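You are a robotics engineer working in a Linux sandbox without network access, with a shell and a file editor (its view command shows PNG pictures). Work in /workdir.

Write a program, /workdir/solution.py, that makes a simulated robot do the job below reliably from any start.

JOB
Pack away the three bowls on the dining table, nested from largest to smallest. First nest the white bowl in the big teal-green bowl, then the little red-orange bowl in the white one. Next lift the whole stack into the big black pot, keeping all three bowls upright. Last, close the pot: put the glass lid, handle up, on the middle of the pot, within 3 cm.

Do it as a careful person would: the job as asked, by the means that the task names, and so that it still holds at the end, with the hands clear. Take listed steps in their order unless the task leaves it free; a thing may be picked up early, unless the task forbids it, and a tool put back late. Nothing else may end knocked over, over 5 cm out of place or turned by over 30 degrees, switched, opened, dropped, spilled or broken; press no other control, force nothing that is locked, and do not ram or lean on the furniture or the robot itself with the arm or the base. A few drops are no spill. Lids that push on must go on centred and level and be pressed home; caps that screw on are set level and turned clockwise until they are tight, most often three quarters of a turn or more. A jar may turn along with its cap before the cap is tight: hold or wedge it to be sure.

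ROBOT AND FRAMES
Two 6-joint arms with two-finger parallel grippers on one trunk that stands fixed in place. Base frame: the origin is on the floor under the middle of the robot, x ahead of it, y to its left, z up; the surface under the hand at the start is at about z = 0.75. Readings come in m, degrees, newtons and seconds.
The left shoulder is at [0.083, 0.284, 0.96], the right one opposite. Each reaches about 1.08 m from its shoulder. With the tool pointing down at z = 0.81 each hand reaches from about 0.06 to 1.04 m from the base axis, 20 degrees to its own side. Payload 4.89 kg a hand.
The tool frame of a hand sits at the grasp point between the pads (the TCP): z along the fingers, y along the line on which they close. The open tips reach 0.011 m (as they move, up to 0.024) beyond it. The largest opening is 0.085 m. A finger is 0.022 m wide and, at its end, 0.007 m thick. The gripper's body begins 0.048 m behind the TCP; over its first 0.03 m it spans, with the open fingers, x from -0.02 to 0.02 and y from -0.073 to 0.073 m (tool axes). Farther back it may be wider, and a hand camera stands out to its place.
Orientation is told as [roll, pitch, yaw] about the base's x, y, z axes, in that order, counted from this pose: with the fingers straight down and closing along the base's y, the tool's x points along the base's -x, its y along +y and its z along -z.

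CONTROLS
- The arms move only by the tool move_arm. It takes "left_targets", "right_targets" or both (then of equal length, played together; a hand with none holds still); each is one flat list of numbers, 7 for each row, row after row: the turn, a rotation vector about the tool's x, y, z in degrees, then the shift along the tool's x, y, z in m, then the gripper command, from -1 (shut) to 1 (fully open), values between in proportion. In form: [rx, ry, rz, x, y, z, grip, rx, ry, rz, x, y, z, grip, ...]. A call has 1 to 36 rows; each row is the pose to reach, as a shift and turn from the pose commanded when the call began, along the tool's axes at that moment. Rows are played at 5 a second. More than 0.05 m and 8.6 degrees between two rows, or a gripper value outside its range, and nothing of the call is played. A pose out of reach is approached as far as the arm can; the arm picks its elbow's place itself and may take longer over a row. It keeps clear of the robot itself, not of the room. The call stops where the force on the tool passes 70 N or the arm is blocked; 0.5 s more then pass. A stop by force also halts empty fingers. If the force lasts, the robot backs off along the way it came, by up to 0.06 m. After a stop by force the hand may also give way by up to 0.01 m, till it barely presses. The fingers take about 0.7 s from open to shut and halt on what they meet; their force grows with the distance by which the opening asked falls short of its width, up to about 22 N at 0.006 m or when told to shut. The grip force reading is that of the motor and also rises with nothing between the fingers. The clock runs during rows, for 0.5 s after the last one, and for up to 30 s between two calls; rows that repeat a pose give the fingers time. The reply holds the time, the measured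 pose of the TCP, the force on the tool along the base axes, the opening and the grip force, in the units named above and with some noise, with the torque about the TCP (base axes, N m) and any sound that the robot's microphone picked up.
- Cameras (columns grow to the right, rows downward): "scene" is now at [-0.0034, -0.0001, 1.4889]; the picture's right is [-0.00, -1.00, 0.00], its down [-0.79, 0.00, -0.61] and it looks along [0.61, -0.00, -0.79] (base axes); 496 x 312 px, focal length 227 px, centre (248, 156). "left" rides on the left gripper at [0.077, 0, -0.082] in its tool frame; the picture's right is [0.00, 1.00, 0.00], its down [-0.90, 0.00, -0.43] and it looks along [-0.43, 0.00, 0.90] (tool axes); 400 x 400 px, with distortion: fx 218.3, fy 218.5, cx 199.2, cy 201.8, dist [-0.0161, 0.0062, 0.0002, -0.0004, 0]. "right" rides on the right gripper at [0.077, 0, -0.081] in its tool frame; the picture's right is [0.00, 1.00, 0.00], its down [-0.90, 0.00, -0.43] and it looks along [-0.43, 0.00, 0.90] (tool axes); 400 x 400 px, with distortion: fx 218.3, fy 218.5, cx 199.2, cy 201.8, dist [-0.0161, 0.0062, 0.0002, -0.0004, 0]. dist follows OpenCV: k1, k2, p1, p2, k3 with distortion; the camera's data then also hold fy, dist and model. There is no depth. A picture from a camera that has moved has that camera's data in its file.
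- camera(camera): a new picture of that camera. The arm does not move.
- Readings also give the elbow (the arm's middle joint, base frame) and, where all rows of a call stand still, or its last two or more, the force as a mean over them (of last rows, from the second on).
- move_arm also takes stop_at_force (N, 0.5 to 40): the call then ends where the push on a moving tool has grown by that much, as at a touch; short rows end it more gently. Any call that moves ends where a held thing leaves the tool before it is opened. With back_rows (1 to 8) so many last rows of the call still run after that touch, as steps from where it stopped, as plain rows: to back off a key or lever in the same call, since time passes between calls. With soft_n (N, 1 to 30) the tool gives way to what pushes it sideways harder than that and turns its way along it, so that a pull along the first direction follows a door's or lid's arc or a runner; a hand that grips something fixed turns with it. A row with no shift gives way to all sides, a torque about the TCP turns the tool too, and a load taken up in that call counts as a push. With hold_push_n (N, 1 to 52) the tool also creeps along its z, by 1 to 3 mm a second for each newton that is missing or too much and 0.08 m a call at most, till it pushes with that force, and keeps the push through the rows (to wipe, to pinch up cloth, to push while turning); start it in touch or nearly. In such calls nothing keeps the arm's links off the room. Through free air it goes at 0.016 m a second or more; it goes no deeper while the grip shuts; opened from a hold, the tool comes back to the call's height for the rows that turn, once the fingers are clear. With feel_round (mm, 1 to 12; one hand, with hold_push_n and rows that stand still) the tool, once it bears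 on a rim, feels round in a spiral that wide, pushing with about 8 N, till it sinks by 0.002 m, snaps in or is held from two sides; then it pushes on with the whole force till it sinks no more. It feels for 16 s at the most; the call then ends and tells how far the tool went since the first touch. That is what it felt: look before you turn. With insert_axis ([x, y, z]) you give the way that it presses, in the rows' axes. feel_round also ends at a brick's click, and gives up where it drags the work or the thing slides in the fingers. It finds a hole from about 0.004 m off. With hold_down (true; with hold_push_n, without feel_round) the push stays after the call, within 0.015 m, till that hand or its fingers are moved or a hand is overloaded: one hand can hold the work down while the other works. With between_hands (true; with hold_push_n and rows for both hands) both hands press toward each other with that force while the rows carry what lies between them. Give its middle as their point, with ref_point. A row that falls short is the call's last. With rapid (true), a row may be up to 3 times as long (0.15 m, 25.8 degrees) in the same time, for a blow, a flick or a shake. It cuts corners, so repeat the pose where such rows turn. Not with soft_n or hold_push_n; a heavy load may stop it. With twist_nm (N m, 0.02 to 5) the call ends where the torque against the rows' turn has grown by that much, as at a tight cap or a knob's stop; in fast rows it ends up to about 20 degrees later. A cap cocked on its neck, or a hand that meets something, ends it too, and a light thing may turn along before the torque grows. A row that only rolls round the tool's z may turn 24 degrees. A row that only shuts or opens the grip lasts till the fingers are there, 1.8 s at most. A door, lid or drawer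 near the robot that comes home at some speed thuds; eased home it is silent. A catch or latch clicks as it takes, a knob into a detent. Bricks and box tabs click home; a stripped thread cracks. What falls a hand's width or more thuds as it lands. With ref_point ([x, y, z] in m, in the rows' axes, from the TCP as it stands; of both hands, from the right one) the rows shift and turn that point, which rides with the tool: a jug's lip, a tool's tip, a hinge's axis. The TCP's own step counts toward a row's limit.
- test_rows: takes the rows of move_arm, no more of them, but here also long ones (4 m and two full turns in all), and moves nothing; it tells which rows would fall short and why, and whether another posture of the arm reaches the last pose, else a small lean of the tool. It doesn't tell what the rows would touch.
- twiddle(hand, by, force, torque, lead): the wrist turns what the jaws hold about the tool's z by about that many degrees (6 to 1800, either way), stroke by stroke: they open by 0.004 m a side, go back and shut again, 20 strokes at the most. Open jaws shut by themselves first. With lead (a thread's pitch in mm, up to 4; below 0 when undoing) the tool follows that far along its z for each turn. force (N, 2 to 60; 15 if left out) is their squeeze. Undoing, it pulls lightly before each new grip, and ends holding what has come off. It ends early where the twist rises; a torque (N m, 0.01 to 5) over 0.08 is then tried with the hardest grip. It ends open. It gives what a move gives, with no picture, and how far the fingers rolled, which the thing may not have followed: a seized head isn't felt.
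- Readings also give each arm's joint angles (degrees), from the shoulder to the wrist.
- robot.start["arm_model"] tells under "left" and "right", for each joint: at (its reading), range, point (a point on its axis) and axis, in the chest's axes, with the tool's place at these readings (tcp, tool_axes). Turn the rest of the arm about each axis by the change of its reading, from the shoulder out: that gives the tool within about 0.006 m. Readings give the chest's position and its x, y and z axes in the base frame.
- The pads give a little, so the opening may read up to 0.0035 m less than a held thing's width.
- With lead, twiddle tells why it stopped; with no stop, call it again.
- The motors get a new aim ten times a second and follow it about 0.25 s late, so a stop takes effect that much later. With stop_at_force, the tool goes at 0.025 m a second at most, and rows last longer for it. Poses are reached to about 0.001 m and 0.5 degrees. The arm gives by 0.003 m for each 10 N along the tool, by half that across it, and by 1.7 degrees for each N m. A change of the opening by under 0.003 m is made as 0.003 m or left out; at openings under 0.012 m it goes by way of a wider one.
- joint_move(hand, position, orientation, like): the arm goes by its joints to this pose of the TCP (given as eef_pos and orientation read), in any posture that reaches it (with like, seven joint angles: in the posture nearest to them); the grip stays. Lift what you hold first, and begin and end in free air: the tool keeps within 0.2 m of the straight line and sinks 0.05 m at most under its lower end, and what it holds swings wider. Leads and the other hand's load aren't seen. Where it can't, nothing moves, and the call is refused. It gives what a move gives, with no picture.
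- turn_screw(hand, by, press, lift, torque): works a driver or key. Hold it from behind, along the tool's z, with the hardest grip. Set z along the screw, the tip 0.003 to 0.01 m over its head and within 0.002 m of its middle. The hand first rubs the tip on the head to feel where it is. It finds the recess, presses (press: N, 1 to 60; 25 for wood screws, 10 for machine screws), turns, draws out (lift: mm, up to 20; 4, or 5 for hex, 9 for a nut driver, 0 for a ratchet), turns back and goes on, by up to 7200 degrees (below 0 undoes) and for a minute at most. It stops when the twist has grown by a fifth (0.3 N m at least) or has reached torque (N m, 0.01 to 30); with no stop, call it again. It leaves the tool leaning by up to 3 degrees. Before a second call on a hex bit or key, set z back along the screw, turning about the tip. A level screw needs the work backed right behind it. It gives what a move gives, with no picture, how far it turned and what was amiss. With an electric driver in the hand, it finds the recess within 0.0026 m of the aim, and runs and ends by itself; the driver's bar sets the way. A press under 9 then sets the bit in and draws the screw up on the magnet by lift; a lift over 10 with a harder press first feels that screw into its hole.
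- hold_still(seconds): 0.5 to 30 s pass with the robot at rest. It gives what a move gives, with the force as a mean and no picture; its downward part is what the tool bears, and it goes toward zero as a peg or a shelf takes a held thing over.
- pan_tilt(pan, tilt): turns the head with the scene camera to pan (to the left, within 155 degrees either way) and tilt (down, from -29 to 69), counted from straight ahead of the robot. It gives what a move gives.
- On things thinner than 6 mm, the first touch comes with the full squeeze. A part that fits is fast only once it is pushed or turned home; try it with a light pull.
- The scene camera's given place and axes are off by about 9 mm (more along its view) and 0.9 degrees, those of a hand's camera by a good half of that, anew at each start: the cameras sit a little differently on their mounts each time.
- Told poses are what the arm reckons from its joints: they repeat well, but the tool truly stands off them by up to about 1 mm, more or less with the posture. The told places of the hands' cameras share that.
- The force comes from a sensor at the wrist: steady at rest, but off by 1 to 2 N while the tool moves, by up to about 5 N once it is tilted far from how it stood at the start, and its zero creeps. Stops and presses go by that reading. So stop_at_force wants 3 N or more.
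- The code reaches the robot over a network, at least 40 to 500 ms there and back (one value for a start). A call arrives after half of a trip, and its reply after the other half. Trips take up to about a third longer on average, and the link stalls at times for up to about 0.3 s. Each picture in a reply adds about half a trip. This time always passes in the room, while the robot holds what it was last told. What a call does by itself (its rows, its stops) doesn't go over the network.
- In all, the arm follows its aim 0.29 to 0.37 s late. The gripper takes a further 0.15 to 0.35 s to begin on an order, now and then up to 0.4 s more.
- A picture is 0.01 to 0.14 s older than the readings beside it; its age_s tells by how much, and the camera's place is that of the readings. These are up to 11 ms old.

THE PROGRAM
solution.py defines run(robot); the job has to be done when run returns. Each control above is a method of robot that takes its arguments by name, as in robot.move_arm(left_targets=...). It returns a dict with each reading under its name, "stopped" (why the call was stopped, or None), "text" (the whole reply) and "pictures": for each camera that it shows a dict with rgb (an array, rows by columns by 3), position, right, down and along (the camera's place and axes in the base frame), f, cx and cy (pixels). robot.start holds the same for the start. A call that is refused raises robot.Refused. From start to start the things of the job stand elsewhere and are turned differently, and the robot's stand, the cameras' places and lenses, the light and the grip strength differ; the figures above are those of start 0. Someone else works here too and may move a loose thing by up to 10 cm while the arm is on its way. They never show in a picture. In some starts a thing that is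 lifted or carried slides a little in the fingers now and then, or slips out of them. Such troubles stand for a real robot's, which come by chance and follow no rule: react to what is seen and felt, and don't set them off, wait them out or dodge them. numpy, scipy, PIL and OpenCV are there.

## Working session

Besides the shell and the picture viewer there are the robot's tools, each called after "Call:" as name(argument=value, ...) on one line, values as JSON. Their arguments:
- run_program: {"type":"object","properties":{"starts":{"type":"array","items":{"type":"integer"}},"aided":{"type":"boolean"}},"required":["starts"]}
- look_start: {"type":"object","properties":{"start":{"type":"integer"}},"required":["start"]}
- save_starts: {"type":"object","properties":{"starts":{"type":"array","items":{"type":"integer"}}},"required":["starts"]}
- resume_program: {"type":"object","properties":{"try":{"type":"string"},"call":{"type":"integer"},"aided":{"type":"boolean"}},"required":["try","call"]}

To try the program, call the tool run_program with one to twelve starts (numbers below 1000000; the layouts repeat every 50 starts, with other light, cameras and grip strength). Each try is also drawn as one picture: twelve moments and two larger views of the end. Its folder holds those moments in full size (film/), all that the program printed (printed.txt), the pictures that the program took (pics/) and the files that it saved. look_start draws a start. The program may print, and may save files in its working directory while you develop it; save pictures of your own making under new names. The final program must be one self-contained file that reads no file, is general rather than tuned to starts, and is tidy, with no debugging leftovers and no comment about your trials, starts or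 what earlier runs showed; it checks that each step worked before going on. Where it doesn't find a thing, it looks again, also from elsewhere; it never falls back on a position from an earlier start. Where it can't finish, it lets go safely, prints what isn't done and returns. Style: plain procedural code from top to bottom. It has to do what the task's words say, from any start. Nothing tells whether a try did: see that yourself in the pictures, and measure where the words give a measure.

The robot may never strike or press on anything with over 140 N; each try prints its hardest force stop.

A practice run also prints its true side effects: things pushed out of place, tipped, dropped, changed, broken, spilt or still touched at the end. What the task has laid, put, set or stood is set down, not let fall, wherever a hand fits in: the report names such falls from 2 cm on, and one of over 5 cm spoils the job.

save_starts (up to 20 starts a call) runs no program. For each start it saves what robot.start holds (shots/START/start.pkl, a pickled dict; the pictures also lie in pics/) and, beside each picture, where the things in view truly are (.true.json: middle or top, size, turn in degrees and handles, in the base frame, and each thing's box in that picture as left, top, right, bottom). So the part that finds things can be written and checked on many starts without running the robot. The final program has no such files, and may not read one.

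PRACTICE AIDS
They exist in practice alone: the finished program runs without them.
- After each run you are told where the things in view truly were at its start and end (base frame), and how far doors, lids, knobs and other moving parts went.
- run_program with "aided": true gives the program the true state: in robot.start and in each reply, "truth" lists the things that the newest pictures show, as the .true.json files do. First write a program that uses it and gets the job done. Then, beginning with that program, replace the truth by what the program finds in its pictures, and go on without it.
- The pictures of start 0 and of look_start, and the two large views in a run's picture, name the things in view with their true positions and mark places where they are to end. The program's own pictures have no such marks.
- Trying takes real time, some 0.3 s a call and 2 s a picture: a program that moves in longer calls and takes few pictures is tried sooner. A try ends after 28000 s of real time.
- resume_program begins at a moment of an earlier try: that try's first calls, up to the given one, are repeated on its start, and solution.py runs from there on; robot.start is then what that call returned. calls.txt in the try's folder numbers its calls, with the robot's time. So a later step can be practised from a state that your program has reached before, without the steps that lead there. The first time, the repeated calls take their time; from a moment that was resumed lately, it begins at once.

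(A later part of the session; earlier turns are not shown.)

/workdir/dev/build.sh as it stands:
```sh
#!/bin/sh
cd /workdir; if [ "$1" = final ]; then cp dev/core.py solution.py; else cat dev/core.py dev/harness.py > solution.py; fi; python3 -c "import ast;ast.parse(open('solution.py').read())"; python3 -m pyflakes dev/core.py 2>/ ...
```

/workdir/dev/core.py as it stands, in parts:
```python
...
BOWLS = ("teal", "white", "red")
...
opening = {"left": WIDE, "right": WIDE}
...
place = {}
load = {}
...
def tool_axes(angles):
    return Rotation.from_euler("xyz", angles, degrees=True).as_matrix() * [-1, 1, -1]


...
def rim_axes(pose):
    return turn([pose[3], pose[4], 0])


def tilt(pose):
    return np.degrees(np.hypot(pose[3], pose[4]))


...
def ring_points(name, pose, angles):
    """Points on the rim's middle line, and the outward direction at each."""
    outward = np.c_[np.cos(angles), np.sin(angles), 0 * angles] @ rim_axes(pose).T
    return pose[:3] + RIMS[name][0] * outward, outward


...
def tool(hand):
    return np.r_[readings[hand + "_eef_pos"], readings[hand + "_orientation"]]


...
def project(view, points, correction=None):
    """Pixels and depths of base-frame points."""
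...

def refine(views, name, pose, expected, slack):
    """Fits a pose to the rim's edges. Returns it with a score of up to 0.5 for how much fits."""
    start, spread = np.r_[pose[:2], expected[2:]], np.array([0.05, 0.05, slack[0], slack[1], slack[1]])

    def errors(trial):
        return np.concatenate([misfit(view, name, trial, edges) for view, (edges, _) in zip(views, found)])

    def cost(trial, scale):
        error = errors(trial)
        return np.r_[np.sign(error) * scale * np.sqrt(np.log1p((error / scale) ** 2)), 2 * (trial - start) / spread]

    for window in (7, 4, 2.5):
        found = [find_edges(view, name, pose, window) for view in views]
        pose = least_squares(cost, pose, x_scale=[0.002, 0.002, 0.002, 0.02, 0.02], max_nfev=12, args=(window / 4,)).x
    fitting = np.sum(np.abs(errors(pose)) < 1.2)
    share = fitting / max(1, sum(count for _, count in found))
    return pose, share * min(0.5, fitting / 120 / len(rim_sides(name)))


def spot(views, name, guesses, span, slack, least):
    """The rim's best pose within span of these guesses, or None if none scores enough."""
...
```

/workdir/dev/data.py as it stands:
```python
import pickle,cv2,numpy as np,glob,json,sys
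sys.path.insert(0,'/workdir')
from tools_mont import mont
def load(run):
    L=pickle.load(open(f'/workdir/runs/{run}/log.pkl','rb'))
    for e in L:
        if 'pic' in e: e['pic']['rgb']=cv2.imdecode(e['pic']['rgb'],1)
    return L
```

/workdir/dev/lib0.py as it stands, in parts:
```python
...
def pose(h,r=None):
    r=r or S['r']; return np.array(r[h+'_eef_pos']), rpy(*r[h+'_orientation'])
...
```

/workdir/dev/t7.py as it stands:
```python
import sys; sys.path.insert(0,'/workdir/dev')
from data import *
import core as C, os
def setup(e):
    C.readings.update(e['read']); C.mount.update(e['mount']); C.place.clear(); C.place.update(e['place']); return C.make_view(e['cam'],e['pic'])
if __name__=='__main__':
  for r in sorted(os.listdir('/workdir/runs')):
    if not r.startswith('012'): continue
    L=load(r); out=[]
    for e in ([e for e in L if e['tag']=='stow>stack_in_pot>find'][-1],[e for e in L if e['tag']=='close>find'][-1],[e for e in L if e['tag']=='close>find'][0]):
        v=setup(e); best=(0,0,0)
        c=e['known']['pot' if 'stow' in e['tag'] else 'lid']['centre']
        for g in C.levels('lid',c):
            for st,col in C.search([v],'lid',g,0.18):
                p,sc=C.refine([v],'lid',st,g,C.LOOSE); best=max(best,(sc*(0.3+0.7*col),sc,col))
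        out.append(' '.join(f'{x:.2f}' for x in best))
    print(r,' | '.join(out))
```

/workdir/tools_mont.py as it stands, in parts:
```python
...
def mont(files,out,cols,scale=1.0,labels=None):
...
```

Call:
run_program(starts=[56,57,59,62], aided=true)

```text
start 56: the program ran to its end; ended at 424 s after 249 calls; force stops 0; side effects: salsa bowl was let fall 2 cm into its place; picture: runs/015_start56/film.png
truly, at the start (base frame, m): soup bowl middle [0.395, 0.343, 0.783], turned -176.0 degrees; snack bowl middle [0.358, 0.098, 0.796], turned -2.0 degrees; salsa bowl middle [0.56, 0.37, 0.772], turned 90.0 degrees; stock pot top [0.67, 0.08, 0.755], turned 90.0 degrees; pot lid middle [0.583, -0.28, 0.783], turned 89.0 degrees; stock pot middle [0.67, 0.08, 0.816], turned 90.0 degrees; domino middle [0.514, 0.409, 0.754], turned 160.0 degrees; domino middle [0.532, 0.461, 0.754], turned 137.0 degrees; domino middle [0.594, 0.46, 0.754], turned 152.0 degrees; domino middle [0.52, 0.511, 0.754], turned -176.0 degrees; domino middle [0.577, 0.51, 0.754], turned -118.0 degrees; domino middle [0.642, 0.493, 0.754], turned 164.0 degrees; domino middle [0.684, 0.462, 0.754], turned -129.0 degrees; domino middle [0.709, 0.404, 0.754], turned 158.0 degrees; domino middle [0.571, 0.581, 0.754], turned 157.0 degrees; domino middle [0.485, 0.597, 0.754], turned -26.0 degrees
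truly, at the end (base frame, m): soup bowl middle [0.355, 0.097, 0.789], turned -145.0 degrees; snack bowl middle [0.354, 0.094, 0.795], turned 3.0 degrees; salsa bowl middle [0.35, 0.122, 0.795], turned 62.0 degrees; stock pot top [0.67, 0.08, 0.755], turned 90.0 degrees; pot lid middle [0.583, -0.28, 0.783], turned 89.0 degrees; stock pot middle [0.67, 0.08, 0.816], turned 90.0 degrees; domino box middle [0.38, 0.6, 0.775], turned 94.0 degrees; domino middle [0.52, 0.511, 0.754], turned -176.0 degrees; domino middle [0.532, 0.461, 0.754], turned 137.0 degrees; domino middle [0.513, 0.411, 0.754], turned 160.0 degrees; domino middle [0.577, 0.51, 0.754], turned -118.0 degrees; domino middle [0.594, 0.46, 0.754], turned 152.0 degrees; domino middle [0.642, 0.493, 0.754], turned 164.0 degrees; domino middle [0.684, 0.462, 0.754], turned -129.0 degrees; domino middle [0.709, 0.404, 0.754], turned 158.0 degrees
truly, parts that move: remote cooler key slides from 0 (shut) to 2 (open) mm: -0 at the start, -0 to -0 on the way, -0 at the end; remote warmer key slides from 0 (shut) to 2 (open) mm: -0 at the start, -0 to -0 on the way, -0 at the end; remote power key slides from 0 (shut) to 2 (open) mm: -0 at the start, -0 to -0 on the way, -0 at the end
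REL white h0.11 go0.13 to0.11 -> tilt62 foot0.712 slid0.03 to0.14
REL red h0.12 go0.25 to0.09 -> tilt65 foot0.716 slid0.03 to0.12
Stopped, because the red rim is nowhere to be seen. Not done: nest the red bowl; lift the stack into the pot; put the lid on the pot.
clock 424.2 | t163 nest>set_in_bowl>lift>carry>carry: row 6 (left hand): the held thing left  z0.97/1.10 | t174 MOVED white 0.093 | t384 none:red@look_down | t392 none:red@spot_from_head | t394 none:red@spot_from_head | t397 none:red@spot_from_head | t400 none:red@look_down | t406 none:red@look_down | t409 none:red@look_down | t412 none:red@look_down | t415 none:red@look_down | t418 none:red@look_down

start 57: the program ran to its end; ended at 334 s after 227 calls; force stops 0; side effects: none; picture: runs/015_start57/film.png
truly, at the start (base frame, m): soup bowl middle [0.378, 0.178, 0.783], turned 165.0 degrees; snack bowl middle [0.44, -0.05, 0.796], turned 90.0 degrees; salsa bowl middle [0.61, 0.27, 0.772], turned 90.0 degrees; stock pot top [0.72, -0.02, 0.755], turned 90.0 degrees; pot lid middle [0.597, -0.382, 0.783], turned -71.0 degrees; stock pot middle [0.72, -0.02, 0.816], turned 90.0 degrees; domino middle [0.564, 0.309, 0.754], turned 160.0 degrees; domino middle [0.582, 0.361, 0.754], turned 137.0 degrees; domino middle [0.644, 0.36, 0.754], turned 152.0 degrees; domino middle [0.57, 0.411, 0.754], turned -176.0 degrees; domino middle [0.627, 0.41, 0.754], turned -118.0 degrees; domino middle [0.692, 0.393, 0.754], turned 164.0 degrees; domino middle [0.734, 0.362, 0.754], turned -129.0 degrees; domino middle [0.759, 0.304, 0.754], turned 158.0 degrees; domino middle [0.621, 0.481, 0.754], turned 157.0 degrees
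truly, at the end (base frame, m): soup bowl middle [0.44, -0.053, 0.789], turned 155.0 degrees; snack bowl middle [0.44, -0.055, 0.795], turned 90.0 degrees; salsa bowl middle [0.445, -0.061, 0.785], turned -43.0 degrees; stock pot top [0.72, -0.02, 0.755], turned 90.0 degrees; pot lid middle [0.597, -0.382, 0.783], turned -71.0 degrees; stock pot middle [0.72, -0.02, 0.816], turned 90.0 degrees; domino box middle [0.43, 0.5, 0.775], turned 94.0 degrees; domino middle [0.535, 0.497, 0.754], turned -26.0 degrees; domino middle [0.553, 0.541, 0.754], turned -84.0 degrees; domino middle [0.6, 0.544, 0.754], turned 123.0 degrees; domino middle [0.57, 0.411, 0.754], turned -176.0 degrees; domino middle [0.621, 0.481, 0.754], turned 157.0 degrees; domino middle [0.533, 0.683, 0.754], turned -53.0 degrees; domino middle [0.584, 0.672, 0.754], turned -86.0 degrees; domino middle [0.582, 0.361, 0.754], turned 137.0 degrees; domino middle [0.627, 0.41, 0.754], turned -118.0 degrees
truly, parts that move: remote cooler key slides from 0 (shut) to 2 (open) mm: -0 at the start, -0 to -0 on the way, -0 at the end
REL white h0.11 go0.12 to0.11 -> tilt0 foot0.750 slid0.05 to0.17
REL red h0.12 go0.25 to0.12 -> tilt29 foot0.733 slid0.02 to0.13
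Stopped, because END OF EXPERIMENT. Not done: lift the stack into the pot; put the lid on the pot.
clock 334.0 | t235 none:red@track | t244 none:white@track

start 59: the program ran to its end; ended at 400 s after 217 calls; force stops 0; side effects: salsa bowl tipped; salsa bowl was dropped, not set down; salsa bowl was let fall 9 cm into its place; picture: runs/015_start59/film.png
truly, at the start (base frame, m): soup bowl middle [0.376, 0.216, 0.783], turned -88.0 degrees; snack bowl middle [0.44, 0.0, 0.796], turned 90.0 degrees; salsa bowl middle [0.61, 0.32, 0.772], turned 90.0 degrees; stock pot top [0.72, 0.03, 0.755], turned 90.0 degrees; pot lid middle [0.47, -0.308, 0.783], turned 176.0 degrees; stock pot middle [0.72, 0.03, 0.816], turned 90.0 degrees; domino middle [0.644, 0.41, 0.754], turned 152.0 degrees; domino middle [0.692, 0.443, 0.754], turned 164.0 degrees; domino middle [0.627, 0.46, 0.754], turned -118.0 degrees; domino middle [0.734, 0.412, 0.754], turned -129.0 degrees; domino middle [0.582, 0.411, 0.754], turned 137.0 degrees; domino middle [0.57, 0.461, 0.754], turned -176.0 degrees; domino middle [0.684, 0.528, 0.754], turned 126.0 degrees; domino middle [0.621, 0.531, 0.754], turned 157.0 degrees; domino middle [0.564, 0.359, 0.754], turned 160.0 degrees; domino middle [0.759, 0.354, 0.754], turned 158.0 degrees
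truly, at the end (base frame, m): soup bowl middle [0.438, -0.003, 0.789], turned -16.0 degrees; snack bowl middle [0.442, -0.006, 0.796], turned 90.0 degrees; salsa bowl middle [0.494, 0.106, 0.789], turned 106.0 degrees; pot lid middle [0.47, -0.308, 0.783], turned 176.0 degrees; stock pot middle [0.72, 0.03, 0.816], turned 90.0 degrees; domino box middle [0.43, 0.55, 0.775], turned 94.0 degrees; domino middle [0.535, 0.547, 0.754], turned -26.0 degrees; domino middle [0.553, 0.591, 0.754], turned -84.0 degrees; domino middle [0.57, 0.461, 0.754], turned -176.0 degrees; domino middle [0.6, 0.594, 0.754], turned 123.0 degrees; domino middle [0.582, 0.411, 0.754], turned 137.0 degrees; domino middle [0.621, 0.531, 0.754], turned 157.0 degrees; domino middle [0.627, 0.46, 0.754], turned -118.0 degrees; domino middle [0.564, 0.359, 0.754], turned 160.0 degrees; domino middle [0.644, 0.41, 0.754], turned 152.0 degrees; domino middle [0.684, 0.528, 0.754], turned 126.0 degrees
truly, parts that move: remote cooler key slides from 0 (shut) to 2 (open) mm: -0 at the start, -0 to -0 on the way, -0 at the end; remote warmer key slides from 0 (shut) to 2 (open) mm: -0 at the start, -0 to -0 on the way, -0 at the end; remote power key slides from 0 (shut) to 2 (open) mm: -0 at the start, -0 to -0 on the way, -0 at the end
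REL white h0.12 go0.11 to0.11 -> tilt61 foot0.712 slid0.03 to0.14
REL red h0.12 go0.26 to0.11 -> tilt64 foot0.725 slid0.02 to0.12
Stopped, because the red rim is nowhere to be seen. Not done: nest the red bowl; lift the stack into the pot; put the lid on the pot.
clock 400.1 | t254 nest>take>travel: row 31 (left hand): the force on the to z0.80/1.10 | t256 nest>take: row 2 (left hand): the force on the too z0.80/1.10 | t269 none:red@spot_fallen | t290 none:red@spot_from_head | t292 none:red@spot_from_head | t294 none:red@spot_from_head | t319 none:red@spot_fallen | t339 none:red@spot_fallen | t360 none:red@spot_fallen | t371 none:red@spot_fallen | t376 none:red@spot_fallen | t381 none:red@spot_fallen

start 62: the program ran to its end; ended at 452 s after 215 calls; force stops 0; side effects: salsa bowl tipped; salsa bowl was dropped, not set down; salsa bowl was let fall 10 cm into its place; picture: runs/015_start62/film.png
truly, at the start (base frame, m): soup bowl middle [0.378, 0.316, 0.783], turned -5.0 degrees; snack bowl middle [0.418, 0.044, 0.796], turned -95.0 degrees; salsa bowl middle [0.61, 0.37, 0.772], turned 90.0 degrees; stock pot top [0.72, 0.08, 0.755], turned 90.0 degrees; pot lid middle [0.614, -0.275, 0.783], turned -4.0 degrees; stock pot middle [0.72, 0.08, 0.816], turned 90.0 degrees; domino middle [0.564, 0.409, 0.754], turned 160.0 degrees; domino middle [0.582, 0.461, 0.754], turned 137.0 degrees
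truly, at the end (base frame, m): soup bowl middle [0.417, 0.041, 0.789], turned 105.0 degrees; snack bowl middle [0.421, 0.035, 0.795], turned -97.0 degrees; salsa bowl middle [0.416, 0.041, 0.792], turned -164.0 degrees; pot lid middle [0.614, -0.275, 0.783], turned -4.0 degrees; stock pot middle [0.72, 0.08, 0.816], turned 90.0 degrees; domino box middle [0.43, 0.6, 0.775], turned 94.0 degrees; domino middle [0.57, 0.511, 0.754], turned -176.0 degrees; domino middle [0.582, 0.461, 0.754], turned 137.0 degrees; domino middle [0.564, 0.41, 0.754], turned 161.0 degrees; domino middle [0.627, 0.51, 0.754], turned -118.0 degrees; domino middle [0.621, 0.581, 0.754], turned 157.0 degrees; domino middle [0.644, 0.46, 0.754], turned 152.0 degrees; domino middle [0.684, 0.578, 0.754], turned 126.0 degrees; domino middle [0.692, 0.493, 0.754], turned 164.0 degrees
truly, parts that move: remote cooler key slides from 0 (shut) to 2 (open) mm: -0 at the start, -0 to -0 on the way, -0 at the end; remote warmer key slides from 0 (shut) to 2 (open) mm: -0 at the start, -0 to -0 on the way, -0 at the end; remote power key slides from 0 (shut) to 2 (open) mm: -0 at the start, -0 to -0 on the way, -0 at the end
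REL white h0.11 go0.16 to0.11 -> tilt55 foot0.712 slid0.03 to0.14
REL red h0.12 go0.32 to0.07 -> tilt179 foot0.770 slid0.07 to0.01
Stopped, because the red rim is nowhere to be seen. Not done: nest the red bowl; lift the stack into the pot; put the lid on the pot.
clock 451.6 | t140 nest>take: row 11 (left hand): the force on the to z0.85/1.10 | t285 none:red@spot_fallen | t307 none:red@spot_from_head | t317 none:red@spot_fallen | t335 none:red@spot_from_head | t340 none:red@spot_fallen | t362 none:red@spot_fallen | t384 none:red@spot_fallen | t390 none:red@spot_fallen | t410 none:red@spot_fallen | t430 none:red@spot_fallen
```

```bash
cd /workdir; grep -n "TRUE red" runs/015_start56/log.txt | cut -c1-120; awk 'NR>=190' runs/015_start56/log.txt | cut -c1-200 | sed 's/ T=\[[^]]*\]//' | head -90
```

```text
172:      TRUE red [0.56, 0.371, 0.795] yaw 90.0 tilt 4 [0.77, 0.82]
180:      TRUE red [0.423, 0.195, 0.79] yaw 113.0 tilt 65 [0.716, 0.863]
203:      TRUE red [0.436, 0.213, 0.797] yaw 114.0 tilt 65 [0.724, 0.87]
209:      TRUE red [0.356, 0.097, 0.893] yaw 60.0 tilt 7 [0.863, 0.923]
214:      TRUE red [0.35, 0.115, 0.893] yaw 60.0 tilt 7 [0.863, 0.923]
224:      TRUE red [0.35, 0.122, 0.795] yaw 62.0 tilt 28 [0.743, 0.847]
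#186 pic42 left nest>find>look_down
#187 t=314.2 nest>find>look_down left p=[0.459, 0.2323, 0.9605] o=[-0.1, 0.1, -35.6] F=[-0.6, 0.0, -0.6] w=0.0851 
#188 pic43 left nest>find>look_down
      spot red left+left span 0.03 geo 0.29 cpu 14.9 [0.4347 0.2063 0.7950] tilt 65.1 ERR [11.7 11.3] dz 37.5 truetilt 65
#202 t=338.9 nest>take>travel left p=[0.4324, 0.2989, 0.9299] o=[-42.5, 61.2, 17.5] F=[-2.2, -0.5, -2.2] w=0.0276 
#203 t=346.2 nest>take>travel left p=[0.4322, 0.299, 0.8092] o=[-42.3, 61.7, 18.1] F=[-2.8, -0.4, -2.6] w=0.0276 
#204 pic44 left nest>take
      spot red left span 0.12 geo 0.21 cpu 0.1 [0.4333 0.2062 0.7954] tilt 65.1 ERR [10.3 11.2] dz 37.9 truetilt 65
#205 t=351.0 nest>take left p=[0.4058, 0.248, 0.7879] o=[-41.4, 61.6, 19.0] F=[-2.8, 0.5, -2.7] w=0.0276 
#206 pic45 left nest>take
      spot red left span 0.006 geo 0.23 cpu 0.1 [0.4334 0.2047 0.7958] tilt 65.1 ERR [10.4 9.7] dz 38.3 truetilt 65
#207 t=353.1 nest>take>grip left p=[0.4068, 0.2476, 0.7888] o=[-42.9, 61.0, 17.5] F=[-0.5, -0.6, 3.5] w=0.0063 
#208 t=355.1 nest>set_in_bowl>lift>carry>carry left p=[0.4204, 0.2649, 0.7985] o=[-41.4, 61.3, 18.6] F=[-2.7, -0.7, -4.1] w=0.0063 
      TRUE red [0.436, 0.213, 0.797] yaw 114.0 tilt 65 [0.724, 0.87]
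#209 pic46 left nest>set_in_bowl>lift
      spot red left span 0.025 geo 0.22 cpu 0.2 [0.4470 0.2177 0.8039] tilt 59.9 ERR [11.0 4.7] dz 38.4 truetilt 65
#210 t=358.1 nest>set_in_bowl>lift>carry>carry left p=[0.4203, 0.2642, 0.9247] o=[-41.4, 61.3, 18.6] F=[-2.4, 0.0, -3.5] w=0.0063 
#211 t=362.0 nest>set_in_bowl>carry>carry left p=[0.4199, 0.2644, 0.9245] o=[-9.7, -0.2, 0.1] F=[-0.2, 0.5, -2.2] w=0.0063 
#213 t=364.6 nest>set_in_bowl>line_up>carry>carry left p=[0.3561, 0.141, 0.9235] o=[-9.7, -0.2, 0.1] F=[0.0, 1.3, -1.8] w=0.0063 
      TRUE red [0.356, 0.097, 0.893] yaw 60.0 tilt 7 [0.863, 0.923]
#214 pic47 left nest>set_in_bowl>line_up
      spot red left span 0.025 geo 0.30 cpu 0.2 [0.3620 0.0724 0.8936] tilt 9.5 ERR [6.0 -24.6] dz -10.9 truetilt 7
      spot white left span 0.13 geo 0.47 cpu 0.1 [0.3560 0.0954 0.8199] tilt 0.4 ERR [-0.0 0.4] dz -0.4 truetilt 0
#216 t=366.8 nest>set_in_bowl>line_up>carry>carry left p=[0.3502, 0.1595, 0.9237] o=[-9.7, -0.2, 0.1] F=[-0.2, 0.5, -1.9] w=0.0063 
      TRUE red [0.35, 0.115, 0.893] yaw 60.0 tilt 7 [0.863, 0.923]
#217 pic48 left nest>set_in_bowl>line_up
      spot red left span 0.025 geo 0.31 cpu 0.2 [0.3565 0.0904 0.8934] tilt 8.9 ERR [6.5 -24.6] dz -11.1 truetilt 7
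      spot white left span 0.13 geo 0.42 cpu 0.1 [0.3560 0.0954 0.8199] tilt 0.4 ERR [0.0 0.4] dz -0.4 truetilt 0
#218 t=373.9 nest>set_in_bowl>lower>carry>carry left p=[0.3504, 0.1594, 0.8465] o=[-9.7, -0.2, 0.1] F=[0.3, 0.9, -0.2] w=0.0063 STOP stopped in row 29 (left hand): the force on 
#219 t=375.4 nest>set_in_bowl>let_go>grip left p=[0.3504, 0.1595, 0.8473] o=[-9.7, -0.2, 0.1] F=[0.2, -0.1, 1.1] w=0.0157 
#220 t=377.3 nest>set_in_bowl>let_go left p=[0.3497, 0.1697, 0.9059] o=[-9.7, -0.2, 0.1] F=[-0.4, 0.7, -0.9] w=0.0161 
#221 t=379.1 nest>nested>find>look_down>travel left p=[0.3501, 0.17, 1.0] o=[-9.8, 0.0, 0.1] F=[-0.2, 0.6, -0.5] w=0.0851 
#222 t=381.8 nest>nested>find>look_down>travel left p=[0.3542, 0.0935, 1.0001] o=[0.1, 0.0, -48.0] F=[-0.5, 1.4, -0.4] w=0.0851 
      TRUE white [0.355, 0.097, 0.789] yaw -145.0 tilt 0 [0.757, 0.822]
      TRUE red [0.35, 0.122, 0.795] yaw 62.0 tilt 28 [0.743, 0.847]
#223 pic49 left nest>nested>find>look_down
      spot teal left span 0.18 geo 0.37 cpu 0.3 [0.3541 0.0945 0.8398] tilt 0.7 ERR [0.1 0.5] dz 0.4 truetilt 0
      spot white left span 0.04 geo 0.48 cpu 0.2 [0.3543 0.0984 0.8204] tilt 0.8 ERR [-0.7 1.4] dz 0.1 truetilt 0
      spot red left span 0.04 geo 0.11 cpu 0.2 NONE
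#224 t=384.3 nest>find>look_down>travel left p=[0.3563, 0.0907, 0.93] o=[0.0, 0.0, -48.0] F=[-0.4, 0.7, -0.4] w=0.0851 
#225 pic50 left nest>find>look_down
      spot red left span 0.18 geo 0.07 cpu 0.3 NONE
#226 t=387.0 nest>find>likely_places>park>travel left p=[0.3567, 0.0905, 1.0998] o=[0.0, 0.0, -48.0] F=[-0.6, 0.9, -0.8] w=0.0851 
#227 t=390.4 nest>find>likely_places>park>travel left p=[0.4502, 0.5199, 1.1004] o=[-0.1, 0.0, -0.1] F=[-0.8, 0.6, -1.1] w=0.0851 
#229 pic51 scene nest>find>likely_places
      spot red scene span 0.6 geo 0.13 cpu 0.5 NONE
#231 pic52 scene nest>find>likely_places
      spot red scene span 0.6 geo 0.19 cpu 0.3 NONE
#233 pic53 scene nest>find>likely_places
      spot red scene span 0.6 geo 0.08 cpu 0.3 NONE
#234 t=399.8 nest>find>look_down>travel left p=[0.4198, 0.3002, 0.9293] o=[-0.1, -0.1, -18.3] F=[-0.2, 1.6, 0.1] w=0.0851 
#235 pic54 left nest>find>look_down
      spot red left span 0.18 geo 0.01 cpu 0.3 NONE
#236 t=403.2 nest>find>look_down>travel left p=[0.4197, 0.0003, 0.9295] o=[0.1, 0.2, -49.5] F=[-0.6, 1.5, -0.5] w=0.0851 
#237 pic55 left nest>find>look_down
      spot red left span 0.18 geo 0.22 cpu 0.2 [0.3517 0.1183 0.7994] tilt 0.5 ERR [1.7 -3.7] dz 14.9 truetilt 28
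#238 t=405.7 nest>find>look_down>travel left p=[0.352, 0.1176, 0.9298] o=[-0.1, 0.1, -45.9] F=[0.1, 1.0, -0.6] w=0.0851 
#239 pic56 left nest>find>look_down
      spot red left span 0.18 geo 0.04 cpu 0.2 NONE
#240 t=409.3 nest>find>look_down>travel left p=[0.4086, -0.2772, 0.9304] o=[0.0, 0.1, -63.3] F=[-0.2, 1.4, -0.6] w=0.0851 
#241 pic57 left nest>find>look_down
      spot red left span 0.18 geo 0.00 cpu 0.1 NONE
#242 t=412.1 nest>find>look_down>travel left p=[0.579, -0.1638, 0.9305] o=[-0.2, -0.3, -48.6] F=[-1.0, 0.7, -0.7] w=0.0851 
#243 pic58 left nest>find>look_down
      spot red left span 0.18 geo 0.01 cpu 0.3 NONE
#244 t=415.1 nest>find>look_down>travel left p=[0.6997, 0.0005, 0.9304] o=[0.5, -0.1, -33.3] F=[-0.6, 0.6, -0.5] w=0.0851 
#245 pic59 left nest>find>look_down
      spot red left span 0.18 geo 0.01 cpu 0.2 NONE
#246 t=418.4 nest>find>look_down>travel left p=[0.6991, 0.2995, 0.9299] o=[-0.1, 0.0, -10.8] F=[-0.4, 0.6, -0.4] w=0.0851 
#247 pic60 left nest>find>look_down
      spot red left span 0.18 geo 0.04 cpu 0.4 NONE
#248 t=421.3 park>travel left p=[0.6997, 0.2998, 1.0996] o=[0.0, 0.0, -10.8] F=[-0.2, 0.5, -1.0] w=0.0851 
#249 t=424.2 park>travel left p=[0.449, 0.5188, 1.1002] o=[0.0, 0.3, 0.2] F=[0.0, 0.2, -1.0] w=0.0851 
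```

```bash
cd /workdir; cat > dev/draw.py <<'E'
import sys; sys.path.insert(0,'/workdir/dev')
from t7 import *
def draw(e,poses,scale=2):
    v=setup(e); im=cv2.resize(e['pic']['rgb'][...,::-1].copy(),None,fx=scale,fy=scale,interpolation=cv2.INTER_CUBIC)
    for (name,p),c in zip(poses,[(255,0,0),(0,255,0),(255,0,255),(0,255,255)]):
        px,d=C.project(v,C.ring_points(name,np.array(p,float),np.linspace(0,2*np.pi,90))[0])
        for q in px[d>0.02]: cv2.circle(im,(int((q[0]+.5)*scale),int((q[1]+.5)*scale)),1,c,-1)
    return im
E
python3 - <<'E'
import sys; sys.path.insert(0,'/workdir/dev')
from draw import *
L=load('015_start56')
for i in (46,47,48,49): print(np.round(L[i]['place']['red'],4))
mont([draw(L[46],[('red',L[46]['place']['red'])],1.5),draw(L[47],[('red',L[47]['place']['red'])],1.5),draw(L[48],[('red',L[48]['place']['red'])],1.5)],'v/a.png',3)
E
```

```text
[ 0.4468  0.2233  0.8045 -0.7499  0.64  ]
[ 0.3564  0.0897  0.9053  0.1065 -0.1975]
[ 0.3561  0.0909  0.8938  0.1146 -0.1189]
[ 0.3567  0.0903  0.8162  0.1156 -0.1037]
```

View /workdir/v/a.png

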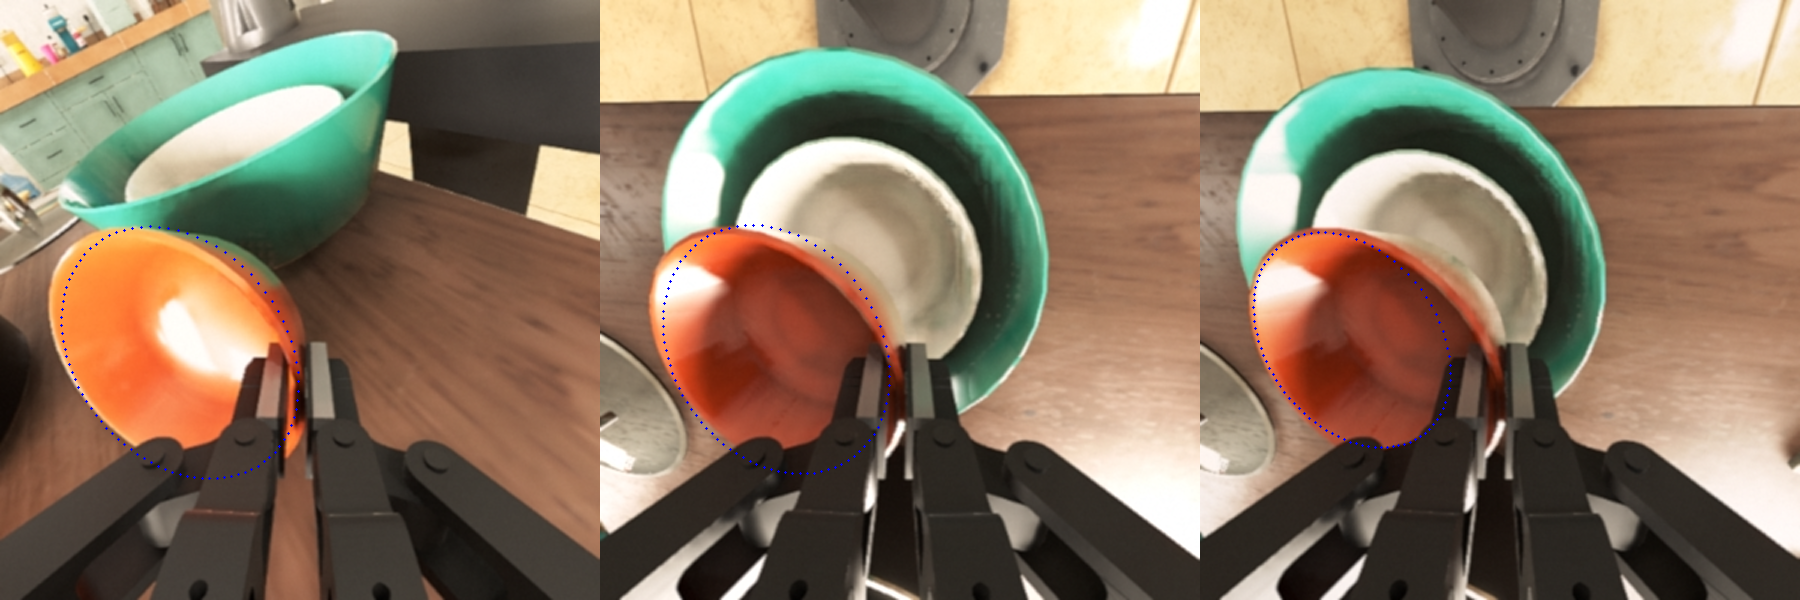

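```bash
cd /workdir; python3 - <<'E'
s=open('dev/core.py').read()
s=s.replace('''def refine(views, name, pose, expected, slack):
''','''def off_fingers(name, pose):
    """How far a held bowl's rim would pass beside the pads of each hand that holds it."""
    gaps = []
    for hand in holders() if name in BOWLS and name == load.get("name") else ():
        local = (tool(hand)[:3] - pose[:3]) @ rim_axes(pose)
        nearest = ring_points(name, pose, np.arctan2(local[1:2], local[:1]))[0][0]
        gaps.append((nearest - tool(hand)[:3]) @ tool_axes(tool(hand)[3:])[:, 1])
    return np.array(gaps)


def refine(views, name, pose, expected, slack):
''')
s=s.replace('''        return np.r_[np.sign(error) * scale * np.sqrt(np.log1p((error / scale) ** 2)), 2 * (trial - start) / spread]
''','''        softened = np.sign(error) * scale * np.sqrt(np.log1p((error / scale) ** 2))
        return np.r_[softened, 2 * (trial - start) / spread, off_fingers(name, trial) / 0.001]
''')
open('dev/core.py','w').write(s)
E
cat > dev/t11.py <<'E'
import sys,time; sys.path.insert(0,'/workdir/dev')
from t7 import *
from multiprocessing import Pool
OF=C.off_fingers
def job(r):
    L=pickle.load(open(f'/workdir/runs/{r}/log.pkl','rb')); out=[]
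    for i,e in enumerate(L):
        k=e['load'].get('name')
        if k in('white','red') and e['cam']=='left' and e['tag'].split('>')[-1] in('lift','line_up') and k in e['truth']:
            e['pic']['rgb']=cv2.imdecode(e['pic']['rgb'],1); v=setup(e); C.load.clear(); C.load.update(e['load']); C.opening['left']=0; t=e['truth'][k]; res=[]
            for f in (lambda *a:np.array([]),OF):
                C.off_fingers=f; p=C.spot([v],k,[C.place[k]],0.025,C.LOOSE,0.06)
                if p is None: res+=[np.nan]*5; continue
                c=p[:3]+C.rim_axes(p)[:,2]*{'white':-.0307,'red':-.0198}[k]
                res+=[*((c-t['centre'])*1000),C.tilt(p)-t['tilt'],OF(k,p)[0]*1000]
            out.append((r,i,k,res))
    return out
if __name__=='__main__':
    R=[r for r in sorted(os.listdir('/workdir/runs')) if r[:3] in sys.argv[1:]]
    with Pool(2) as P: A=sum(P.map(job,R),[])
    np.set_printoptions(precision=1,suppress=True,linewidth=200)
    for k in('white','red'):
        X=np.array([a[3] for a in A if a[2]==k]); print(k,len(X),'nan',np.isnan(X).sum(0)[[0,5]]); print(' mean',np.nanmean(X,0)); print(' sd  ',np.nanstd(X,0)); print(' max ',np.nanmax(np.abs(X),0))
    for a in A:
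        if not np.nanmax(np.abs(a[3]))<5: print(a[:3],np.array(a[3]))
E
time python3 dev/t11.py 011 012 013 014 015
```

```text
white 108 nan [4 4]
 mean [ 0.7 -1.3 -1.6 -1.4  2.   0.5 -2.9 -2.5 -1.1  0.3]
 sd   [3.  8.4 6.1 2.6 7.2 2.4 2.4 3.7 2.8 0.5]
 max  [11.3 30.6 21.1  9.5 30.7  8.9  9.8 15.   9.8  1.5]
red 82 nan [2 3]
 mean [-0.1 -0.7 -1.2 -1.2  1.6  0.9 -2.2 -2.4 -0.9  0.3]
 sd   [3.2 5.7 4.4 1.6 4.7 0.9 1.1 1.1 0.9 0.5]
 max  [19.  22.3 19.1  8.2 19.7  2.9  8.1  7.   5.3  1.7]
('011_start10', 16, 'white') [ 0.7  2.   0.4 -1.1  5.3  0.8 -3.1 -2.2 -0.6  0.3]
('011_start12', 16, 'white') [ 2.   3.2  2.4 -1.2  5.5  2.3 -2.3 -1.3 -0.6  0.6]
('012_start17', 15, 'white') [-9.4 26.8 12.4 -3.9 30.7  2.  -2.  -2.1 -0.2  1.1]
('012_start17', 16, 'white') [-2.3 13.2  7.5 -2.2 16.5  2.1 -1.9 -2.2 -0.7  1.2]
('012_start17', 17, 'white') [-0.7  9.3  6.7 -0.6 10.8  2.  -1.8 -1.3 -0.4  0.8]
('012_start17', 18, 'white') [-0.4  7.5  5.1 -0.1  8.   1.5 -0.8 -1.1 -0.   0.7]
('012_start52', 15, 'white') [ 1.3  7.1  2.   0.3  8.3  2.3 -2.  -2.4 -0.3  0.3]
('012_start53', 20, 'white') [ 0.3  4.7  2.6 -0.7  6.5  1.2 -2.1 -1.3 -0.1  0.5]
('012_start55', 23, 'red') [-2.6  4.3  2.3 -1.7  6.3  0.3 -1.9 -2.5 -1.   0.7]
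('012_start55', 24, 'red') [-1.9  5.3  2.8 -1.1  6.1  0.8 -0.6 -1.7 -0.3  0.8]
('013_start56', 27, 'white') [-0.8  1.1 -0.3 -0.7  5.1 -0.6 -4.2 -2.6 -0.5  0.3]
('013_start57', 15, 'white') [ 1.2  6.1  1.  -1.8  9.2  1.7 -2.8 -2.4 -0.9  0.4]
('013_start57', 21, 'white') [ 0.8  2.7  0.7 -1.5  6.   1.4 -3.3 -1.9 -1.2  0.3]
('013_start57', 34, 'red') [nan nan nan nan nan nan nan nan nan nan]
('013_start58', 15, 'white') [-10.8  25.   10.3  -4.8  27.9  -8.9   0.6   0.6   0.3   1.5]
('013_start58', 46, 'white') [nan nan nan nan nan nan nan nan nan nan]
('013_start58', 70, 'red') [-5.3 12.9  8.2 -6.8 15.8  2.9 -3.2 -4.2 -3.5  1.5]
('013_start58', 71, 'red') [-3.   8.2  6.2 -3.5 11.   2.  -1.9 -2.3 -1.7  1.2]
('013_start58', 72, 'red') [-2.2  6.2  4.9 -2.1  8.3  1.4 -1.5 -1.5 -1.1  1. ]
('013_start60', 15, 'white') [-1.2  3.6  0.8 -0.6  5.9 -0.5 -2.7 -2.3 -0.6  0.4]
('013_start60', 38, 'white') [nan nan nan nan nan nan nan nan nan nan]
('013_start61', 48, 'white') [nan nan nan nan nan nan nan nan nan nan]
('013_start61', 49, 'white') [ -3.6  -8.1 -11.8  -9.3  -2.2  -3.6  -6.7 -11.6  -9.8  -0.4]
('013_start61', 50, 'white') [  7.5 -20.9 -18.1  -8.5 -12.7   nan   nan   nan   nan   nan]
('013_start61', 51, 'white') [  7.1 -29.  -19.9  -8.2 -20.1  -2.2  -8.1 -10.9  -9.5  -0.2]
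('013_start61', 52, 'white') [  6.9 -28.  -19.9  -8.2 -19.9  -2.4  -8.  -11.3  -9.6  -0.3]
('013_start61', 53, 'white') [  7.9 -30.6 -21.1  -8.  -22.2   7.   -8.8 -15.   -9.2  -0.4]
('013_start61', 54, 'white') [  6.8 -28.8 -20.2  -8.  -21.1   6.4  -8.2 -14.2  -8.9  -0.5]
('013_start61', 55, 'white') [  7.1 -10.4 -14.7  -9.   -1.9   6.9  -8.9 -14.2  -9.1  -0.4]
('013_start61', 56, 'white') [ -4.4 -10.  -10.9  -9.5  -2.3   6.3  -9.8 -14.3  -8.6  -1.1]
('013_start61', 57, 'white') [  6.1 -15.7 -16.3  -8.3  -7.   -5.7  -8.  -10.7  -9.6  -0.4]
('013_start61', 58, 'white') [  6.2 -17.3 -16.3  -8.   -8.3  -2.3  -9.  -12.   -9.5  -0.2]
('014_start56', 23, 'white') [-0.7  5.7  2.3 -1.8  8.6 -0.6 -3.1 -2.1 -1.1  0.6]
('014_start57', 15, 'white') [ 2.5  4.2  1.  -0.7  7.3  2.9 -3.1 -2.2 -0.4  0.4]
('014_start59', 29, 'white') [ 2.  -3.4 -0.1  1.2  6.4 -3.9 -8.8 -0.5  1.9  0.1]
('014_start59', 36, 'white') [-0.2  2.1  1.4 -0.7  5.2  0.4 -3.3 -1.7 -0.5  0.4]
('014_start60', 15, 'white') [-0.7  3.   0.2 -0.5  5.3 -0.  -2.5 -2.3 -0.3  0.3]
('014_start60', 22, 'white') [ 4.6  9.1 17.5  7.4 10.7 -6.2  3.3 11.9  9.1  0.6]
('014_start60', 28, 'white') [-1.8 12.5  5.8 -1.  13.6 -0.  -1.6 -2.  -0.5  0.9]
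('014_start60', 34, 'white') [-0.4  4.4  0.6 -0.3  6.4  0.5 -2.4 -2.5 -0.3  0.3]
('014_start60', 48, 'red') [-10.9  19.4  10.1  -7.6  19.7   0.6  -2.4  -5.5  -3.1   1.7]
('014_start60', 55, 'red') [-3.4  5.3  1.8 -1.1  6.4 -0.8 -0.7 -1.9 -0.3  0.9]
('014_start60', 56, 'red') [-2.3  6.2  2.  -1.5  5.9  0.3  0.5 -2.4 -0.5  0.7]
('014_start62', 29, 'white') [ nan  nan  nan  nan  nan -3.8 -8.8 -0.9  1.2  0. ]
('014_start62', 40, 'white') [11.3 -6.8 -6.4 -1.7 -6.4  4.5 -1.8 -3.6 -0.5  0. ]
('014_start62', 41, 'white') [  3.2 -10.4  -9.   -1.3  -5.2   2.1  -5.5  -6.2  -2.   -0.3]
('015_start56', 46, 'red') [-0.1 -8.3 -3.1 -5.1 -1.4 -0.5 -8.1 -2.8 -5.3 -0.8]
('015_start56', 47, 'red') [  8.3 -22.3 -18.9   2.5 -16.6   nan   nan   nan   nan   nan]
('015_start56', 48, 'red') [  8.6 -22.3 -19.1   1.9 -17.2   1.7  -5.3  -7.   -1.8  -1.3]
('015_start57', 15, 'white') [ 1.8  4.   0.4 -0.8  7.2  2.2 -3.5 -3.3 -0.6  0.5]
('015_start57', 38, 'red') [nan nan nan nan nan nan nan nan nan nan]
('015_start57', 39, 'red') [-19.   21.7  17.7  -8.2  11.7   1.2  -3.1  -4.5  -3.8   1.2]
('015_start57', 45, 'red') [-3.6  0.8  2.4  1.8  5.3  1.9 -0.8 -1.6  0.3  0.6]
('015_start57', 46, 'red') [-1.9  6.3  4.7 -2.   8.   1.5 -1.1 -1.3 -0.3  1. ]
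('015_start59', 24, 'white') [-2.7 -7.7 -0.7  0.6  1.6 -3.8 -8.7 -0.3  1.2  0.1]
('015_start62', 26, 'white') [-6.7 -4.5 -6.2 -0.2 -2.7 -3.9 -3.1 -4.6 -0.6 -0.2]
('015_start62', 27, 'white') [ 2.5 -9.  -8.2 -2.5 -3.2  1.9 -5.9 -6.5 -2.6 -0.2]
('015_start62', 28, 'white') [ 3.7 -9.6 -8.5 -2.  -4.5  2.8 -5.1 -5.7 -2.  -0.3]/workdir/dev/t11.py:25: RuntimeWarning: All-NaN slice encountered
  if not np.nanmax(np.abs(a[3]))<5: print(a[:3],np.array(a[3]))

real	0m43.273s
user	1m16.084s
sys	0m0.431s
```

```bash
cd /workdir; python3 - <<'E'
s=open('dev/core.py').read()
old=s[s.index("def off_fingers"):s.index("def refine(")]
new='''def off_fingers(name, pose):
    """How far the rim of a bowl in the left hand would pass beside its place between the pads."""
    if name != load.get("name") or holders() != ["left"]:
        return 0.0
    hand = tool("left")
    local = (hand[:3] - pose[:3]) @ rim_axes(pose)
    nearest = ring_points(name, pose, np.arctan2(local[1:2], local[:1]))[0][0]
    return (nearest - hand[:3]) @ tool_axes(hand[3:])[:, 1] - 0.002


'''
s=s.replace(old,new)
open('dev/core.py','w').write(s)
t=open('dev/t11.py').read()
t=t.replace("for f in (lambda *a:np.array([]),OF):","for sl in (C.LOOSE,(0.008,0.1),C.FREE):").replace("C.off_fingers=f; ","").replace("0.025,C.LOOSE,0.06","0.025,sl,0.06").replace("OF(k,p)[0]*1000","OF(k,p)*1000").replace("[[0,5]]","[[0,5,10]]").replace("<5:","<6:")
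open('dev/t11.py','w').write(t)
E
time python3 dev/t11.py 011 012 013 014 015 2>/dev/null
```

```text
white 108 nan [8 5 3]
 mean [ 0.4 -0.9 -1.2 -1.   0.1  0.6 -0.7 -1.  -0.8 -0.   0.7 -0.6 -1.  -0.7 -0. ]
 sd   [1.9 2.  3.2 2.4 0.3 2.1 2.6 4.4 2.8 0.3 2.  2.7 4.5 2.8 0.2]
 max  [ 8.9  6.8 14.   9.6  1.4 10.7  9.5 15.9 10.7  0.8  9.7  9.7 17.  11.7  0.7]
red 82 nan [3 2 0]
 mean [ 0.1 -0.8 -1.5 -1.4 -0.2 -0.   0.  -0.3 -0.4 -0.2 -0.1  0.9  0.4  0.4 -0.2]
 sd   [1.  1.1 1.2 0.9 0.5 1.  1.2 1.5 0.8 0.3 3.4 3.2 1.9 1.8 0.4]
 max  [ 2.1  5.9  6.7  5.6  1.7  2.1  3.2  5.7  3.6  1.  23.6 22.5  4.9 10.8  1.2]
('013_start58', 15, 'white') [ -8.9   2.2   0.9  -0.2   1.4 -10.7   3.7   3.3   1.1   0.8  -9.7   1.3   0.1   0.3   0.5]
('013_start58', 46, 'white') [nan nan nan nan nan nan nan nan nan nan nan nan nan nan nan]
('013_start60', 38, 'white') [nan nan nan nan nan nan nan nan nan nan nan nan nan nan nan]
('013_start61', 48, 'white') [nan nan nan nan nan nan nan nan nan nan nan nan nan nan nan]
('013_start61', 49, 'white') [  nan   nan   nan   nan   nan  -4.3  -6.4 -11.6 -10.7  -0.3  -4.9  -5.3  -8.7  -8.3  -0.4]
('013_start61', 51, 'white') [ -2.2  -6.4 -10.4  -9.6  -0.4   6.   -9.5 -15.2  -8.6  -0.5   5.1  -9.3 -14.2  -7.5  -0.2]
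('013_start61', 52, 'white') [ -2.2  -5.9 -10.7  -9.5  -0.4   5.4  -8.5 -14.9  -8.4  -0.2   4.8  -8.6 -14.4  -7.6  -0.1]
('013_start61', 53, 'white') [  6.6  -6.8 -14.   -9.   -0.4   6.1  -9.1 -15.9  -8.5  -0.3   5.8  -9.5 -16.   -7.8  -0.1]
('013_start61', 54, 'white') [  nan   nan   nan   nan   nan   6.1  -8.3 -15.8  -9.4  -0.3   5.9  -8.9 -16.1  -8.7  -0.2]
('013_start61', 55, 'white') [  nan   nan   nan   nan   nan   5.9  -8.9 -14.7  -8.2  -0.3   5.8  -9.4 -15.2  -7.8  -0.1]
('013_start61', 56, 'white') [  6.3  -6.7 -13.2  -8.6  -0.2  -2.3  -7.3 -11.9 -10.1  -0.1   4.6  -8.9 -13.5  -6.6  -0.3]
('013_start61', 57, 'white') [ -5.7  -5.4  -9.6  -9.4  -0.1   4.4  -6.2 -11.4  -6.6  -0.   -4.   -8.  -13.7 -11.4  -0.3]
('013_start61', 58, 'white') [ -2.3  -6.6 -10.4  -8.7  -0.2  -1.9  -7.6 -12.7 -10.3  -0.1  -0.5  -9.7 -17.  -11.7  -0.1]
('014_start59', 29, 'white') [-1.8 -6.8 -0.3  1.7  0.1 -1.1 -5.2  0.2  1.6  0.1 -0.8 -4.6  0.4  1.4  0. ]
('014_start60', 22, 'white') [-4.2  4.1 12.7  9.   0.5 -1.5  5.4 15.5 10.4  0.5 -2.3  5.2 14.9 10.   0.2]
('015_start56', 48, 'red') [ 0.4 -4.  -6.7 -2.  -1.7  0.8 -3.  -5.7 -3.6 -0.6  0.4 -1.3 -3.3 -1.9 -0.3]
('015_start57', 38, 'red') [ nan  nan  nan  nan  nan  nan  nan  nan  nan  nan 23.6 22.5  1.3  8.3  1.2]
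('015_start57', 39, 'red') [ -1.9  -0.4  -2.2  -4.3   1.3   nan   nan   nan   nan   nan -16.8  14.4   2.9  10.8   0.8]
('015_start59', 24, 'white') [-1.8 -6.7  0.   1.1  0.1 -1.1 -5.   0.4  0.9  0.  -0.7 -4.2  0.6  0.7  0. ]
real	1m11.110s
user	2m4.836s
sys	0m0.286s
```

```bash
cd /workdir; python3 - <<'E'
import sys; sys.path.insert(0,'/workdir/dev')
from draw import *
ims=[]
for r,i,k in (('013_start61',48,'white'),('013_start61',49,'white'),('013_start58',46,'white'),('015_start57',38,'red')):
    L=load(r); e=L[i]; v=setup(e); C.load.clear(); C.load.update(e['load']); C.opening['left']=0
    p=C.spot([v],k,[C.place[k]],0.025,(0.008,0.1),0.06); print(e['tag'],e['truth'][k]['tilt'],e['read']['left_width'],e['read']['left_orientation'])
    ims.append(draw(e,[(k,e['place'][k])]+([(k,p)] if p is not None else []),1))
mont(ims,'v/a.png',4)
E
```

```text
nest>set_in_bowl>lift 14 0.0069 [-15.0, 2.4, 69.9]
nest>set_in_bowl>line_up 13 0.0069 [-10.1, -0.3, 0.1]
nest>set_in_bowl>lift 17 0.0053 [-16.2, 2.1, 69.9]
nest>set_in_bowl>lift 31 0.0043 [-13.0, -30.2, -105.5]
```

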